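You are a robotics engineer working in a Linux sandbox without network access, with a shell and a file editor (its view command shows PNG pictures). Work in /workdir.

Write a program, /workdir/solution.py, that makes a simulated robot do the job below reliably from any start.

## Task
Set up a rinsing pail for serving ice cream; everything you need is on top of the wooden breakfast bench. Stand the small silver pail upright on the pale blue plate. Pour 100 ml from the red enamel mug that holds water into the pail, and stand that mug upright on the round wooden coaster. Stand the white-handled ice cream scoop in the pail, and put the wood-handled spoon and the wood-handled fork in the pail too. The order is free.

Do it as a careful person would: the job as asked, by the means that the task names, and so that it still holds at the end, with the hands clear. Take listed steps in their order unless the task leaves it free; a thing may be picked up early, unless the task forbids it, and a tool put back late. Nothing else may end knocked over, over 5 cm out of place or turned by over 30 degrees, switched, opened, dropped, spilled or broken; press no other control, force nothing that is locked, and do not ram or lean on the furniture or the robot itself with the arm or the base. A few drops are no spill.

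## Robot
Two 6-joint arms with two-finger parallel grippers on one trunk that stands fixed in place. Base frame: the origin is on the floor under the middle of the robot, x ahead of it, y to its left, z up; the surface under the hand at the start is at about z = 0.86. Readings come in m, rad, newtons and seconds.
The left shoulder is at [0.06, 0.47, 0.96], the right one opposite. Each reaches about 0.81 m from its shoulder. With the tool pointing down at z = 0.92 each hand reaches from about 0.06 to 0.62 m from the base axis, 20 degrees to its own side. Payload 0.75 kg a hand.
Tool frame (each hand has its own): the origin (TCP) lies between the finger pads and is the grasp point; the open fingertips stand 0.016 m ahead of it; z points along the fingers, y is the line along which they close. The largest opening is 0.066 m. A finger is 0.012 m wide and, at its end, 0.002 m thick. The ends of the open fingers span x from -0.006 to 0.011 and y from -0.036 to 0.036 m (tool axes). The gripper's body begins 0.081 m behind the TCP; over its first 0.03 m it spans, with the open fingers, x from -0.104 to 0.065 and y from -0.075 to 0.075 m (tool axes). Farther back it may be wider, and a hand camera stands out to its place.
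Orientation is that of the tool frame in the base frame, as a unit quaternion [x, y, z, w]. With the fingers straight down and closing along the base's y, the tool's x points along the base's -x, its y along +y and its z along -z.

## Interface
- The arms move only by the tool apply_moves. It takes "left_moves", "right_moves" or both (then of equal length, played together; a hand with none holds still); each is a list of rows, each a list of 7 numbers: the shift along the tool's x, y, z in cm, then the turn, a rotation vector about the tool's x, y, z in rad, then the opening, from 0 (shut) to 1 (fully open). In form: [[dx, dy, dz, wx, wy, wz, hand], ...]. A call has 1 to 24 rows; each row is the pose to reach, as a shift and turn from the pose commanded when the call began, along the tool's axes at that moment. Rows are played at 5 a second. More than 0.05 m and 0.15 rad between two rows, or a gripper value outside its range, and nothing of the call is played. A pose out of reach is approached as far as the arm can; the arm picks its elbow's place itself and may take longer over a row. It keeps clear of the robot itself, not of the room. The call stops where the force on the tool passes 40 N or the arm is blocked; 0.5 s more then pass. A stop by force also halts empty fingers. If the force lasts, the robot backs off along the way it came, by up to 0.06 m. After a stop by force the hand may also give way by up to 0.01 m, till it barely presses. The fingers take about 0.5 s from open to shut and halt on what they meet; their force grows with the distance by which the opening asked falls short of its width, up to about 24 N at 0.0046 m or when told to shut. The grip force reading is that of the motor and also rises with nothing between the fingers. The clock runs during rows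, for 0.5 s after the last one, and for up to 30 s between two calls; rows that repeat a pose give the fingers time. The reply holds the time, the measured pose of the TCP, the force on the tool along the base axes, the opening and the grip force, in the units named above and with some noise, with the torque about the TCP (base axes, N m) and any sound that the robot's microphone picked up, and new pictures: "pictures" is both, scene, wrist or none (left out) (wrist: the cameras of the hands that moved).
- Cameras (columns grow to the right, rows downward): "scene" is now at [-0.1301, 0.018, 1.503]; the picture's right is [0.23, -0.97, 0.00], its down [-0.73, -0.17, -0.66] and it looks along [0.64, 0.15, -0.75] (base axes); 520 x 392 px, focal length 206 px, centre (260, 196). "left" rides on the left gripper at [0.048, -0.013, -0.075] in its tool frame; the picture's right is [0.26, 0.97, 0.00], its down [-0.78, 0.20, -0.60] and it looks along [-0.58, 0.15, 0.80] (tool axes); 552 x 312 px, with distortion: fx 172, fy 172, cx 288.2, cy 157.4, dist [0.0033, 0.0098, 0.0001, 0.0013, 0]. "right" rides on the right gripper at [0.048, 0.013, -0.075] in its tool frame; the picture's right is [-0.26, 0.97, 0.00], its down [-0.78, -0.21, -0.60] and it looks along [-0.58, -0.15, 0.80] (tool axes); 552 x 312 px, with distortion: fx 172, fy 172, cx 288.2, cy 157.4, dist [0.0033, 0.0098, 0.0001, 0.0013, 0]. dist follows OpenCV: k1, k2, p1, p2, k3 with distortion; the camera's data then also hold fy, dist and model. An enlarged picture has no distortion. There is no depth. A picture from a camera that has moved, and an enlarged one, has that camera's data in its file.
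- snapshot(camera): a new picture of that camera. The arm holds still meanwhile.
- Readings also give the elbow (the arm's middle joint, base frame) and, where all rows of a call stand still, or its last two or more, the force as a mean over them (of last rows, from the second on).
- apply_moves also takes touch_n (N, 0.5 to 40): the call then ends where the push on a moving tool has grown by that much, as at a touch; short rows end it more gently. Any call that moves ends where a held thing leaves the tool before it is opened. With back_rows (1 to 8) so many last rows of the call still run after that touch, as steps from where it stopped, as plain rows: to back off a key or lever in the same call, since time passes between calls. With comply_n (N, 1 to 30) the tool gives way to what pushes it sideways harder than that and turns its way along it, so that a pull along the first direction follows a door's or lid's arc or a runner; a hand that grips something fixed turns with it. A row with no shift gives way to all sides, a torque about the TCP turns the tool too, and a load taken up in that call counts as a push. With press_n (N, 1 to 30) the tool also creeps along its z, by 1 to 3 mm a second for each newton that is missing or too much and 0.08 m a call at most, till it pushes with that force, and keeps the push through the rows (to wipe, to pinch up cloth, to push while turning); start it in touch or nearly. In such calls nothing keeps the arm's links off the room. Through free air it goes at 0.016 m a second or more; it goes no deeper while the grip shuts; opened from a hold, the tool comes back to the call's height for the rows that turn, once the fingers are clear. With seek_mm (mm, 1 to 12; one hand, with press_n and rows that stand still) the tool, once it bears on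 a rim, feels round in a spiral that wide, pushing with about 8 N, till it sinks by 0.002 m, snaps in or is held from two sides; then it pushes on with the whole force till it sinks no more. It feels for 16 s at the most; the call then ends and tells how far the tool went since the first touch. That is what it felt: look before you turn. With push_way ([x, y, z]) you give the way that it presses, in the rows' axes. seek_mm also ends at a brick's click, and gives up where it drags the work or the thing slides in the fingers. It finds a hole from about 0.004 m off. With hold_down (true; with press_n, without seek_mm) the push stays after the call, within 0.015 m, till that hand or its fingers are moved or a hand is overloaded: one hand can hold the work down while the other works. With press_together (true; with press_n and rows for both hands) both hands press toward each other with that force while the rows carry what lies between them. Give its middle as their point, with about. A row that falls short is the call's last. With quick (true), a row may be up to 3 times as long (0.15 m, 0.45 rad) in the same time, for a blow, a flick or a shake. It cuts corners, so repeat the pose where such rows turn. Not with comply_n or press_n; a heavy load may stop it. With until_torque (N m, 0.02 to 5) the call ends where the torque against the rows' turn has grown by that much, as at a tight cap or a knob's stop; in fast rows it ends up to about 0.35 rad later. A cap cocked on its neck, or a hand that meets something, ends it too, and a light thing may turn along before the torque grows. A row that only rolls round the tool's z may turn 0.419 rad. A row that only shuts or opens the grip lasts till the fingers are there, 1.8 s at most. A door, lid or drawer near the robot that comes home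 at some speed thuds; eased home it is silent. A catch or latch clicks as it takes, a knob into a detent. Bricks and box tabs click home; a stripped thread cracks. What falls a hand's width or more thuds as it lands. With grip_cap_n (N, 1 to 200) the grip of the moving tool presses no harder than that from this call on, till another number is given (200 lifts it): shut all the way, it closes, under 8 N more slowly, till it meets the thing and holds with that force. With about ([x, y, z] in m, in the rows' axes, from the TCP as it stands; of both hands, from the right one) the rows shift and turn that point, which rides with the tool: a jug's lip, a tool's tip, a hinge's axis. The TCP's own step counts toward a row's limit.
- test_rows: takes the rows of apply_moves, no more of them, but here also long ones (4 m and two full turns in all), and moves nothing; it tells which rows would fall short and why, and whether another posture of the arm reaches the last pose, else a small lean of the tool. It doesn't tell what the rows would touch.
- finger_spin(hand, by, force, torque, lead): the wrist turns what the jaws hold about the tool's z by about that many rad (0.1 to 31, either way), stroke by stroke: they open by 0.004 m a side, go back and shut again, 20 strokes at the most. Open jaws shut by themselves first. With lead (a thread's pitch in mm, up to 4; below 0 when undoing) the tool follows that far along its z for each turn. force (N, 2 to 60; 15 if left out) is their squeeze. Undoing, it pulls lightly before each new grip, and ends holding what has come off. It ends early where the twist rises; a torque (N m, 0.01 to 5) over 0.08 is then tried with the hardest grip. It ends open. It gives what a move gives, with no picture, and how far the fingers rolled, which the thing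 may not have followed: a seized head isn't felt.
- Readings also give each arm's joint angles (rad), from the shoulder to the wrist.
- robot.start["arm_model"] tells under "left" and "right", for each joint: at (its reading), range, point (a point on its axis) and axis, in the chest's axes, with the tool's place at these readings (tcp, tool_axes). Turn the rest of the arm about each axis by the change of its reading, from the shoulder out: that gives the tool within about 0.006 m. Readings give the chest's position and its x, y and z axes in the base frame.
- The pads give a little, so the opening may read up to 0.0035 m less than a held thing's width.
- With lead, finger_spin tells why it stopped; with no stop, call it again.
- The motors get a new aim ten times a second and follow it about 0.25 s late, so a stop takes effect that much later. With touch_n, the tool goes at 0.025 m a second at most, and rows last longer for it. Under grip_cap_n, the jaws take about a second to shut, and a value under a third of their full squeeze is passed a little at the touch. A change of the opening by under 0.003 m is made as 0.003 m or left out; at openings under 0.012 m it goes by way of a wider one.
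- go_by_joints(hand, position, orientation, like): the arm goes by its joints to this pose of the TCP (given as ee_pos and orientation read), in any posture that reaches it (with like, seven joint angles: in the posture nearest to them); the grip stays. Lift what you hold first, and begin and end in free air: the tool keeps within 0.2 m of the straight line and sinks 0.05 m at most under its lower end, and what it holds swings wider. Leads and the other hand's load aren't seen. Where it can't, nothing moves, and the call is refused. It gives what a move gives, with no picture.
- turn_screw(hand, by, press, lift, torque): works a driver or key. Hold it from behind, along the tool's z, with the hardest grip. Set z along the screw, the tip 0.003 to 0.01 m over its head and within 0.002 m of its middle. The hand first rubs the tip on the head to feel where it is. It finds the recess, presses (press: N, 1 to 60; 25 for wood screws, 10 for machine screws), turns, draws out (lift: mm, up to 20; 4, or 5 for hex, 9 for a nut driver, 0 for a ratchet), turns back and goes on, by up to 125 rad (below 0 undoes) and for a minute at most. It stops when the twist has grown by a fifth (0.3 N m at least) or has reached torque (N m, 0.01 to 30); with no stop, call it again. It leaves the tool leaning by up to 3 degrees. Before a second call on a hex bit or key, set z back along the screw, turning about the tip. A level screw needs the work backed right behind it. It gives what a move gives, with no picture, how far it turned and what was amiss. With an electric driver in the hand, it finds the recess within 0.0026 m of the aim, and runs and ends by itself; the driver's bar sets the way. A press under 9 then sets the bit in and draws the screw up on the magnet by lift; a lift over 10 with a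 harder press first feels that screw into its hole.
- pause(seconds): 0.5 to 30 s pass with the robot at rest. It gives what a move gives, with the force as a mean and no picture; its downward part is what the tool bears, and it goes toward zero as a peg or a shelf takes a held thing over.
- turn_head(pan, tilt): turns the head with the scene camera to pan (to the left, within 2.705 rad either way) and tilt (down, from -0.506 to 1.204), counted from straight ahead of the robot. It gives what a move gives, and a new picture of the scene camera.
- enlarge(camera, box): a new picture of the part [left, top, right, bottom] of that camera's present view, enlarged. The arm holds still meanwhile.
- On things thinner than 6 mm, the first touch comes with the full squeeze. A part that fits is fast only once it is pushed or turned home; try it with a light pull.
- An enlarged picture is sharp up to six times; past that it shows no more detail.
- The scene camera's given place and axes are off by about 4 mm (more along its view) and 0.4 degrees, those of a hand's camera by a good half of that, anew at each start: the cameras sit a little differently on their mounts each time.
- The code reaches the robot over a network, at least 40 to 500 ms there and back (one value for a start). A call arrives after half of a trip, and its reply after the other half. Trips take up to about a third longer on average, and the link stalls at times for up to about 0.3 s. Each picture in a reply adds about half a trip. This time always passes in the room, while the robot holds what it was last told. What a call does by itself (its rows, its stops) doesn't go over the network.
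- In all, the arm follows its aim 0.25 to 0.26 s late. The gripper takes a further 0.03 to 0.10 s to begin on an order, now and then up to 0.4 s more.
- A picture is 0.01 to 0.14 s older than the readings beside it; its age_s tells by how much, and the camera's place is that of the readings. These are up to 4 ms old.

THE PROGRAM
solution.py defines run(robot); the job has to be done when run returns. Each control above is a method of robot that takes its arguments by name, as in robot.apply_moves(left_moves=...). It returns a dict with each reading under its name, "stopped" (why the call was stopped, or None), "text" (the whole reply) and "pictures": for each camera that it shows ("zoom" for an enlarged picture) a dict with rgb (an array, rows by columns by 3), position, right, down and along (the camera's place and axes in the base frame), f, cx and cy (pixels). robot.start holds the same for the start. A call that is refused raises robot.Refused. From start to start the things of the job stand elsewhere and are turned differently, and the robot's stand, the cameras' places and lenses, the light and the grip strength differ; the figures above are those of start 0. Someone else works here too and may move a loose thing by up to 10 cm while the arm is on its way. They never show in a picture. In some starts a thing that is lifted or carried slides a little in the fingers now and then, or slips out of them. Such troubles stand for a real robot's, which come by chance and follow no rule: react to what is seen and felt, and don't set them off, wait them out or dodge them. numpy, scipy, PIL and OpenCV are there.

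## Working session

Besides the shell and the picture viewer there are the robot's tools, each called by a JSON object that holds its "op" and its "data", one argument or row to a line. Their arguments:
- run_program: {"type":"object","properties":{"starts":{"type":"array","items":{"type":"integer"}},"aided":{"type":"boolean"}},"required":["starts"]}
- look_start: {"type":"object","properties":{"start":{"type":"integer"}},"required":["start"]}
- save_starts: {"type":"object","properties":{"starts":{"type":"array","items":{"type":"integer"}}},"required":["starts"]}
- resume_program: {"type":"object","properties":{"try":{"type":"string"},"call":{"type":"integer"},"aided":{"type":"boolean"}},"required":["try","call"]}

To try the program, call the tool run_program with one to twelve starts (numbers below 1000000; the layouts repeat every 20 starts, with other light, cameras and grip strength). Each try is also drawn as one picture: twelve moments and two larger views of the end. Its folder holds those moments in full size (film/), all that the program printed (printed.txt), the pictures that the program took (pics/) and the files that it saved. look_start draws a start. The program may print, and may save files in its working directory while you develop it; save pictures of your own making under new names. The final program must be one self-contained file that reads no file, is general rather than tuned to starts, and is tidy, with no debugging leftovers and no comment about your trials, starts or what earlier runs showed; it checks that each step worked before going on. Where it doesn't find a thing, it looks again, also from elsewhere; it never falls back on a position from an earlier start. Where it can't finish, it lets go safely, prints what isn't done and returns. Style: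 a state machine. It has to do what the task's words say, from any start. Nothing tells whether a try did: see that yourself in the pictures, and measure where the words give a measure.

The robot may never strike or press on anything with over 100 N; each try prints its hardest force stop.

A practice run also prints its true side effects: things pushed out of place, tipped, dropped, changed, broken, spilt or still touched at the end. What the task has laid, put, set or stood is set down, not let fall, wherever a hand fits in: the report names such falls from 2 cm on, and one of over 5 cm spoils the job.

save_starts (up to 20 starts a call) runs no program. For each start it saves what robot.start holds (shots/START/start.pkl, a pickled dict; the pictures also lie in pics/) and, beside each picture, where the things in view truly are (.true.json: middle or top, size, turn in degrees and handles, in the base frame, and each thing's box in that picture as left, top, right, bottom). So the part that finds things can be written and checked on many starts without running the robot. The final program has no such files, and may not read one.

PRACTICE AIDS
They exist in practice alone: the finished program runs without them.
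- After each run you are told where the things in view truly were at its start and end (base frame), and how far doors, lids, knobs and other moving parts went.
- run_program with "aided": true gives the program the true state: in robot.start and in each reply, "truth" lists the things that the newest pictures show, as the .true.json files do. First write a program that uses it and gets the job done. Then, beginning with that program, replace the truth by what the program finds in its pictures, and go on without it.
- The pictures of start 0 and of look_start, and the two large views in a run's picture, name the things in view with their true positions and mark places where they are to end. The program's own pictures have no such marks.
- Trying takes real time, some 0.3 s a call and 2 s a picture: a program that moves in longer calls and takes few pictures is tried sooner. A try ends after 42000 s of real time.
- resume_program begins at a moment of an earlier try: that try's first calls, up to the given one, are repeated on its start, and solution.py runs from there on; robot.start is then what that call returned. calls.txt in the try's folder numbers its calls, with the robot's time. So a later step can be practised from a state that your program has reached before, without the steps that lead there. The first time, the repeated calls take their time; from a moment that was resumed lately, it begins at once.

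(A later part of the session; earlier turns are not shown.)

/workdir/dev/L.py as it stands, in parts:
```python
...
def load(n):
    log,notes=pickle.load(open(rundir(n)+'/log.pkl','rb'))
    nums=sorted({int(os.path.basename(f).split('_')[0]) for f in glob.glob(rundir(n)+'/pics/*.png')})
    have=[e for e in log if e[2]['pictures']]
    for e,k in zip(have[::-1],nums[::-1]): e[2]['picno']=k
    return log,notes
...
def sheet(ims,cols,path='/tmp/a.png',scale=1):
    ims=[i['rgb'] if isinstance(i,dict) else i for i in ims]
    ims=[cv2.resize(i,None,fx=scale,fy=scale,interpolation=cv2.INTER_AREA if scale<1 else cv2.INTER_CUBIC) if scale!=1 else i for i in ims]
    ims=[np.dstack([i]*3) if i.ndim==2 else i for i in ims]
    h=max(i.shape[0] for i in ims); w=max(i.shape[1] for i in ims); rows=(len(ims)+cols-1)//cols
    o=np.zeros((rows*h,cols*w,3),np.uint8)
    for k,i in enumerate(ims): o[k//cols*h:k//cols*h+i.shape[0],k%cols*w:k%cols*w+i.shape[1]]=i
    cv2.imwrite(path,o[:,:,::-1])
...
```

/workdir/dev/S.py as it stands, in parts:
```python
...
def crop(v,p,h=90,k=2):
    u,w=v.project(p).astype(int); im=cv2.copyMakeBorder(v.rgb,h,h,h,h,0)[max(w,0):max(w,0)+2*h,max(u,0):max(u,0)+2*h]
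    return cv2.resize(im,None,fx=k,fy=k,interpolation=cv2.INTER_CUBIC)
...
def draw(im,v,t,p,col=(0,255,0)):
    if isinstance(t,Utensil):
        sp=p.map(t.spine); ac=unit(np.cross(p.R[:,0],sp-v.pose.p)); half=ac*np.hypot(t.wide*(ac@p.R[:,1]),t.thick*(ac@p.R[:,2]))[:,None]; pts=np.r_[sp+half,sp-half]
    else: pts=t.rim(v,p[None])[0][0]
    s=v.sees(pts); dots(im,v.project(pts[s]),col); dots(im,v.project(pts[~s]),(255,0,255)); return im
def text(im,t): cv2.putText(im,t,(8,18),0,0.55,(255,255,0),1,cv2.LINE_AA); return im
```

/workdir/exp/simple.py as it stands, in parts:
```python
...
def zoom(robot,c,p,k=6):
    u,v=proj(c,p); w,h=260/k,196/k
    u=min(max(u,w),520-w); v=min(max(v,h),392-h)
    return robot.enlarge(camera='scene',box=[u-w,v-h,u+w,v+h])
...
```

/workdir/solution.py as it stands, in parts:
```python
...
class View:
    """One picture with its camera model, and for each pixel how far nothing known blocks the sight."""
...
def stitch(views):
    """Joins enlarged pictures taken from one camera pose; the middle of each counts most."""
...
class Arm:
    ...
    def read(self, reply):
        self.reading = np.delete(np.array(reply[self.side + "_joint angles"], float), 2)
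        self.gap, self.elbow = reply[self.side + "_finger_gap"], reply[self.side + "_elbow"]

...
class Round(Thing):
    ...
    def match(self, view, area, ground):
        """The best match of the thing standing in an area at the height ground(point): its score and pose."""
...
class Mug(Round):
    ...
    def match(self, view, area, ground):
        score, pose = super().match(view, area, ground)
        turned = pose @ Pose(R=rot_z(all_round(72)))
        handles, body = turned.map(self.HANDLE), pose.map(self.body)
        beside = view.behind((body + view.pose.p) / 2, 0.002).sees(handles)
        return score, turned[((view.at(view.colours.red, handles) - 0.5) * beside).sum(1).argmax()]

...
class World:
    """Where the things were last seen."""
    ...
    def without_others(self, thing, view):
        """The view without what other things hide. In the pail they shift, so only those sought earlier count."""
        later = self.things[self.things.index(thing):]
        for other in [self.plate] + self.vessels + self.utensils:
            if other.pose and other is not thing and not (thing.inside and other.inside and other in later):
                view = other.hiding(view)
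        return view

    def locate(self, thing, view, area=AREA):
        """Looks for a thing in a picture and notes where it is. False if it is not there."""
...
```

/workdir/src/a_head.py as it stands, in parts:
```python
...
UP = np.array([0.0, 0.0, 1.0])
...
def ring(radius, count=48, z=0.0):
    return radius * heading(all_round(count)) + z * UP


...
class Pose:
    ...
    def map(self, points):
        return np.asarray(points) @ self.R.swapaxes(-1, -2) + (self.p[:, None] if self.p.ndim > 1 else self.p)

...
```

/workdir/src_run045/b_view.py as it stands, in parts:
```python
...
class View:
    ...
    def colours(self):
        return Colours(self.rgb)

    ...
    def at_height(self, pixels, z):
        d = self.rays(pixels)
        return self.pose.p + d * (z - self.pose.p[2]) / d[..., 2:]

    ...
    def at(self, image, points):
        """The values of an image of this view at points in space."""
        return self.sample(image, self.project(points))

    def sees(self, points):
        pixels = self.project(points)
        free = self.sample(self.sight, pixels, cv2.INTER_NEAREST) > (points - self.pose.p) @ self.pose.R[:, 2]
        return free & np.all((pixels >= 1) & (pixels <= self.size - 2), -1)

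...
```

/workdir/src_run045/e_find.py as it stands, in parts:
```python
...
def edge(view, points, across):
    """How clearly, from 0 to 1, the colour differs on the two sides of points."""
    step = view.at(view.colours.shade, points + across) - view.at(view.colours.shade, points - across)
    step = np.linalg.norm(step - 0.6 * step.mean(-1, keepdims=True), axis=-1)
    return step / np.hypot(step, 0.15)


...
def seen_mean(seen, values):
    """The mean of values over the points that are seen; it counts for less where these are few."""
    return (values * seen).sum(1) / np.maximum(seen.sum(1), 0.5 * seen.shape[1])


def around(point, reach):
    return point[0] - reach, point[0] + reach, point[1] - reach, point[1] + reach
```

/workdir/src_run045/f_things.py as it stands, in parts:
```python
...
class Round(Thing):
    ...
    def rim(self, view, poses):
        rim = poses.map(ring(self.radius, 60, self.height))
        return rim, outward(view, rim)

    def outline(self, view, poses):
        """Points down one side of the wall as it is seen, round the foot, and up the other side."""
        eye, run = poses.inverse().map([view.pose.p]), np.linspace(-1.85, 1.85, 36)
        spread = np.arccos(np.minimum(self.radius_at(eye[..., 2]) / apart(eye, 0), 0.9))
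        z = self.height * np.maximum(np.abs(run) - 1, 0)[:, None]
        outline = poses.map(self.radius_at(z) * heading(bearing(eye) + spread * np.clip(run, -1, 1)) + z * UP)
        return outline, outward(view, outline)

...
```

```bash
cd /workdir; cmp solution.py src_run045/solution.txt && echo same; export OMP_NUM_THREADS=1 OPENBLAS_NUM_THREADS=1; ls runs/045_start2048/pics | grep png | head -60 | paste - - - - - - - - - -; python3 - <<'EOF'
exec(open('/workdir/dev/S.py').read())
def load_pic(f):
    d=json.load(open(f[:-4]+'.json')); d['rgb']=cv2.imread(f)[:,:,::-1].copy(); return d
d='/workdir/runs/045_start2048'
F=[f for f in sorted(glob.glob(d+'/pics/*zoom.png')) if abs(json.load(open(f[:-4]+'.json'))['f']-760)<8]
w=World()
for k in (1,2,3):
    v=stitch([View(load_pic(f)) for f in F[4*k:4*k+4]]); im=v.rgb.copy()
    for t in w.things:
        sc,p=t.match(w.without_others(t,v),w.AREA,w.ground); ok=w.locate(t,v); print(k,t.name,round(float(sc),2),p.p.round(3),ok,round(w.back,3))
        if t.pose: draw(im,v,t,t.pose)
    if k==1: sheet([im],1)
EOF
```

```text
same
000_left.png	000_right.png	000_scene.png	004_scene.png	005_zoom.png	006_zoom.png	007_zoom.png	008_zoom.png	013_left.png	017_left.png
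021_left.png	027_left.png	031_left.png	037_right.png	041_right.png	045_right.png	051_right.png	055_right.png	057_zoom.png	058_zoom.png
059_zoom.png	060_zoom.png	061_zoom.png	063_zoom.png	064_zoom.png	065_zoom.png	069_left.png	070_zoom.png	076_left.png	078_left.png
084_zoom.png	085_zoom.png	086_zoom.png	087_zoom.png	088_zoom.png	090_zoom.png	091_zoom.png	092_zoom.png	095_left.png	096_zoom.png
102_left.png	103_zoom.png	110_left.png	112_left.png	118_zoom.png	119_zoom.png	120_zoom.png	121_zoom.png	122_zoom.png	123_zoom.png
124_zoom.png	125_zoom.png	129_left.png	130_zoom.png	136_left.png	137_zoom.png	143_left.png	145_left.png	148_left.png	158_zoom.png
1 plate 0.97 [0.437 0.207 0.86 ] True 0.552
1 coaster 0.46 [0.391 0.582 0.86 ] True 0.552
1 pail 0.42 [0.479 0.028 0.86 ] False 0.552
1 mug 0.85 [0.479 0.387 0.86 ] True 0.552
1 scoop 0.54 [0.359 0.322 0.872] True 0.552
1 fork 0.85 [ 0.479 -0.04   0.864] True 0.552
1 spoon 0.73 [ 0.414 -0.098  0.864] True 0.552
2 plate 0.97 [0.437 0.206 0.86 ] True 0.552
2 coaster 0.45 [0.393 0.583 0.86 ] True 0.552
2 pail 0.41 [0.48  0.029 0.86 ] False 0.552
2 mug 0.85 [0.479 0.387 0.86 ] True 0.552
2 scoop 0.54 [0.359 0.322 0.872] True 0.552
2 fork 0.85 [ 0.479 -0.04   0.864] True 0.552
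2 spoon 0.72 [ 0.414 -0.098  0.864] True 0.552
3 plate 0.97 [0.437 0.207 0.86 ] True 0.552
3 coaster 0.44 [0.393 0.583 0.86 ] True 0.552
3 pail 0.4 [0.479 0.028 0.86 ] False 0.552
3 mug 0.85 [0.479 0.387 0.86 ] True 0.552
3 scoop 0.55 [0.359 0.322 0.872] True 0.552
3 fork 0.85 [ 0.479 -0.04   0.864] True 0.552
3 spoon 0.72 [ 0.414 -0.098  0.864] True 0.552
```

View /tmp/a.png

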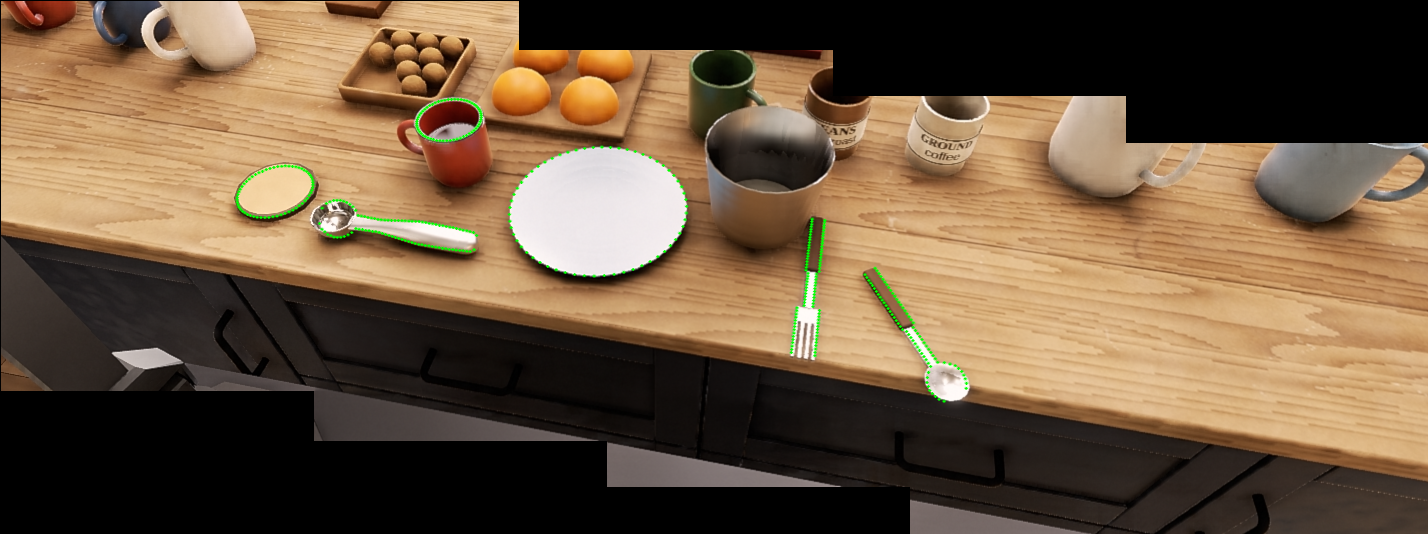

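```bash
cd /workdir && export OMP_NUM_THREADS=1 OPENBLAS_NUM_THREADS=1; python3 - <<'EOF'
exec(open('/workdir/dev/S.py').read())
np.set_printoptions(suppress=True,linewidth=200)
def load_pic(f):
    d=json.load(open(f[:-4]+'.json')); d['rgb']=cv2.imread(f)[:,:,::-1].copy(); return d
d='/workdir/runs/045_start2048'
F=[f for f in sorted(glob.glob(d+'/pics/*zoom.png')) if abs(json.load(open(f[:-4]+'.json'))['f']-760)<8]
w=World(); v=stitch([View(load_pic(f)) for f in F[4:8]])
for t in w.things: w.locate(t,v)
t=w.pail; sc,p=t.match(v,w.AREA,w.ground); P=p[None]
print([seen_mean(v.sees(c),edge(v,c,.0014*o)) for c,o in(t.rim(v,P),t.outline(v,P))])
ins=P.map(ring(.8*t.radius,30,t.height)); print('grey',v.at(v.colours.grey,ins).round(1)); print('light',v.at(v.colours.light,ins).round(2)); print(v.at(v.rgb,ins)[0].T)
ims=[np.hstack([crop(v,p.p+.08*UP,78,2),cv2.resize(np.uint8(255*np.dstack([v.colours.grey]*3))[85:241,690:846],None,fx=2,fy=2)])[:,:552]]
for n in ('070','096','103','130','137'):
    h=View(load_pic(d+'/pics/%s_zoom.png'%n)); c=h.at_height(h.centre,.86); sc,p=t.match(w.without_others(t,h),around(c,.2),w.ground); print(n,round(float(sc),2),p.p.round(3)); ims.append(text(draw(h.rgb.copy(),h,t,p),'%s %.2f'%(n,sc)))
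for n in ('078','112','148'): ims.append(text(View(load_pic(d+'/pics/%s_left.png'%n)).rgb.copy(),n))
sheet(ims,3)
EOF
```

```text
[array([0.8583]), array([0.5498])]
grey [[1.  0.8 0.  0.  0.  0.  0.  0.1 0.4 0.  0.  0.  0.3 0.2 0.1 0.3 0.3 0.4 0.4 0.  0.  0.  0.3 0.4 0.5 0.7 1.  1.  1.  1. ]]
light [[1.07 0.99 0.94 0.86 0.68 0.55 0.43 0.32 0.24 0.07 0.1  0.15 0.22 0.21 0.27 0.47 0.34 0.15 0.2  0.19 0.17 0.16 0.2  0.33 0.53 0.81 1.14 1.19 1.19 1.17]]
[[180 174 177 168 133 105  80  58  42  12  16  27  37  37  46  84  62  26  33  34  30  28  35  59  94 144 196 201 200 196]
 [169 157 148 137 107  85  65  48  34   7  12  21  31  30  38  73  54  21  28  26  24  21  28  50  81 128 181 188 188 186]
 [155 138 119 104  82  66  51  40  30   5  10  17  26  25  32  60  44  18  23  20  18  17  25  43  70 113 167 176 177 174]]
070 0.63 [0.186 0.534 0.86 ]
096 0.49 [0.138 0.402 0.86 ]
103 0.58 [0.19  0.511 0.86 ]
130 0.43 [0.134 0.401 0.86 ]
137 0.59 [0.181 0.549 0.86 ]
```

View /tmp/a.png

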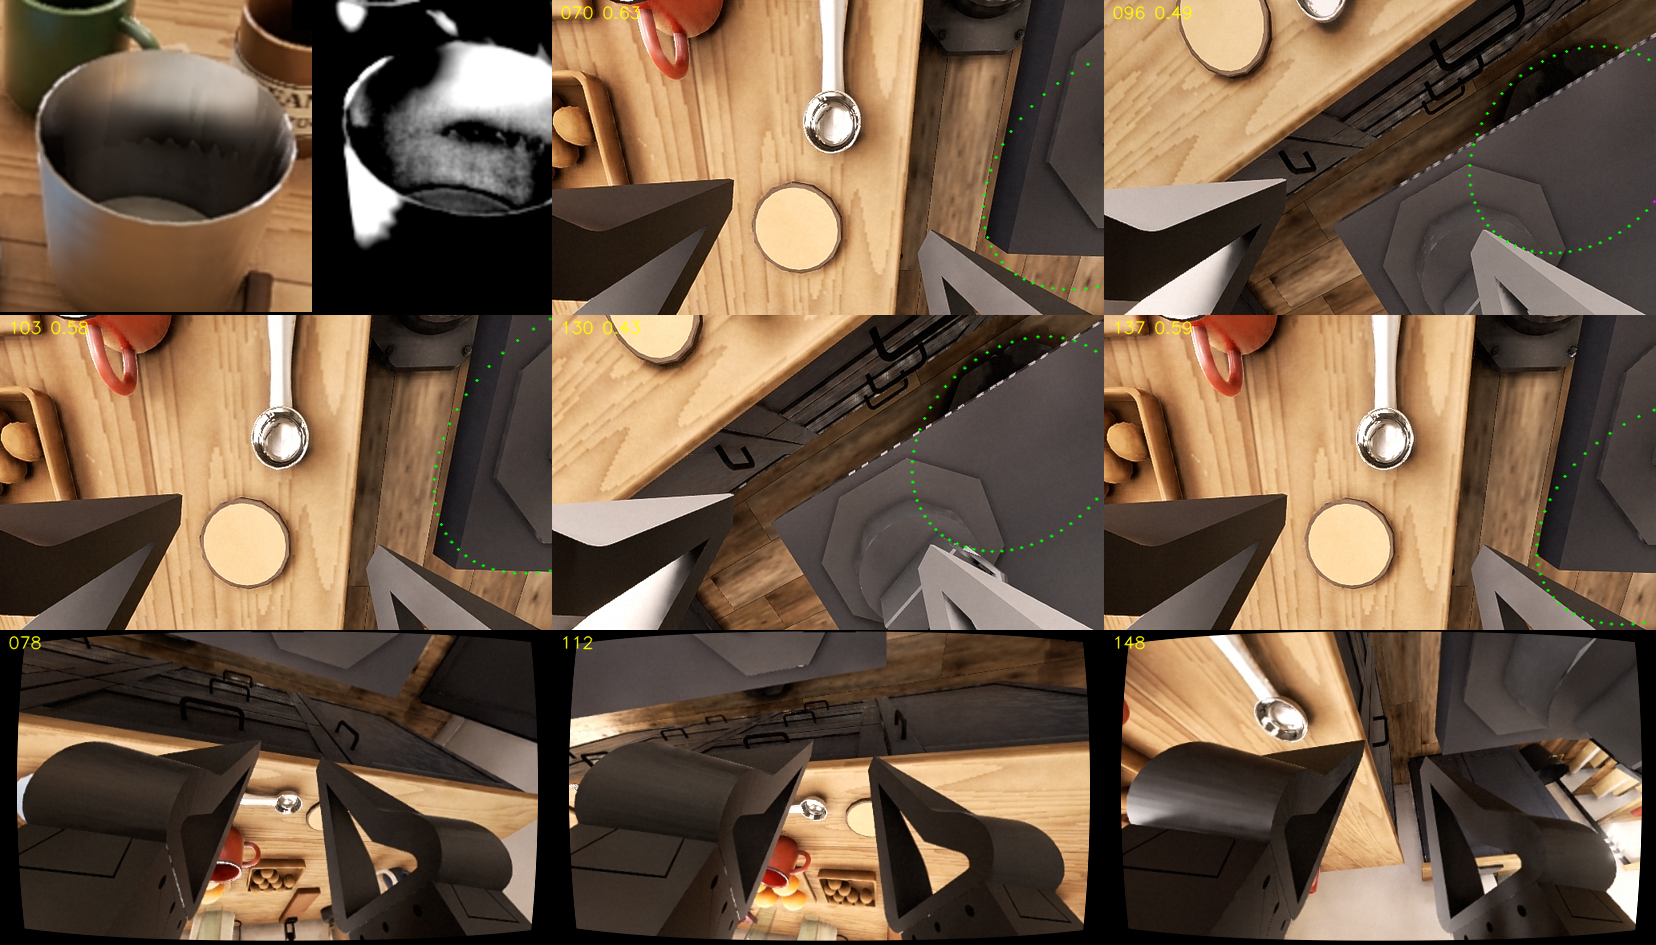

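```bash
cd /workdir && ls src dev exp && wc -l src/*.py solution.py
```

```text
dev:
L.py
S.py
cal.pkl
cal1.py
cal2.py
cal3.py
cal4.py
cf.py
chk.py
cmd.py
end.py
ev1.py
ev10.py
ev11.py
ev12.py
ev13.py
ev14.py
ev2.py
ev3.py
ev4.py
ev5.py
ev6.py
ev7.py
ev8.py
ev9.py
fric.py
fric2.py
fs.py
g67.py
g68.py
g69.py
g70.py
g71.py
gaps.py
inhand.py
inject.py
land.py
lay.py
mg.py
mk.sh
path.py
path2.py
path3.py
pl1.py
pl2.py
pl3.py
reg.py
showp.py
stance.py
sub.py
sum11.py
svs.py
tfind.py
tilt.py
tilt2.py
tl.py
tools_show.py
trace.py
tut.py
u16.py
wl.py

exp:
aid.py
common.py
drop.py
dropmug.py
e1.py
e2.py
e3.py
e4.py
final_run.py
inj.py
p1.py
p2.py
setup.py
short.py
simple.py
verify.py

src:
a_head.py
b_view.py
c_arm.py
d_eyes.py
e_find.py
f_things.py
g_plan.py
h_job.py
   158 src/a_head.py
   105 src/b_view.py
   148 src/c_arm.py
   171 src/d_eyes.py
    77 src/e_find.py
   311 src/f_things.py
   233 src/g_plan.py
   389 src/h_job.py
  1596 solution.py
  3188 total
```

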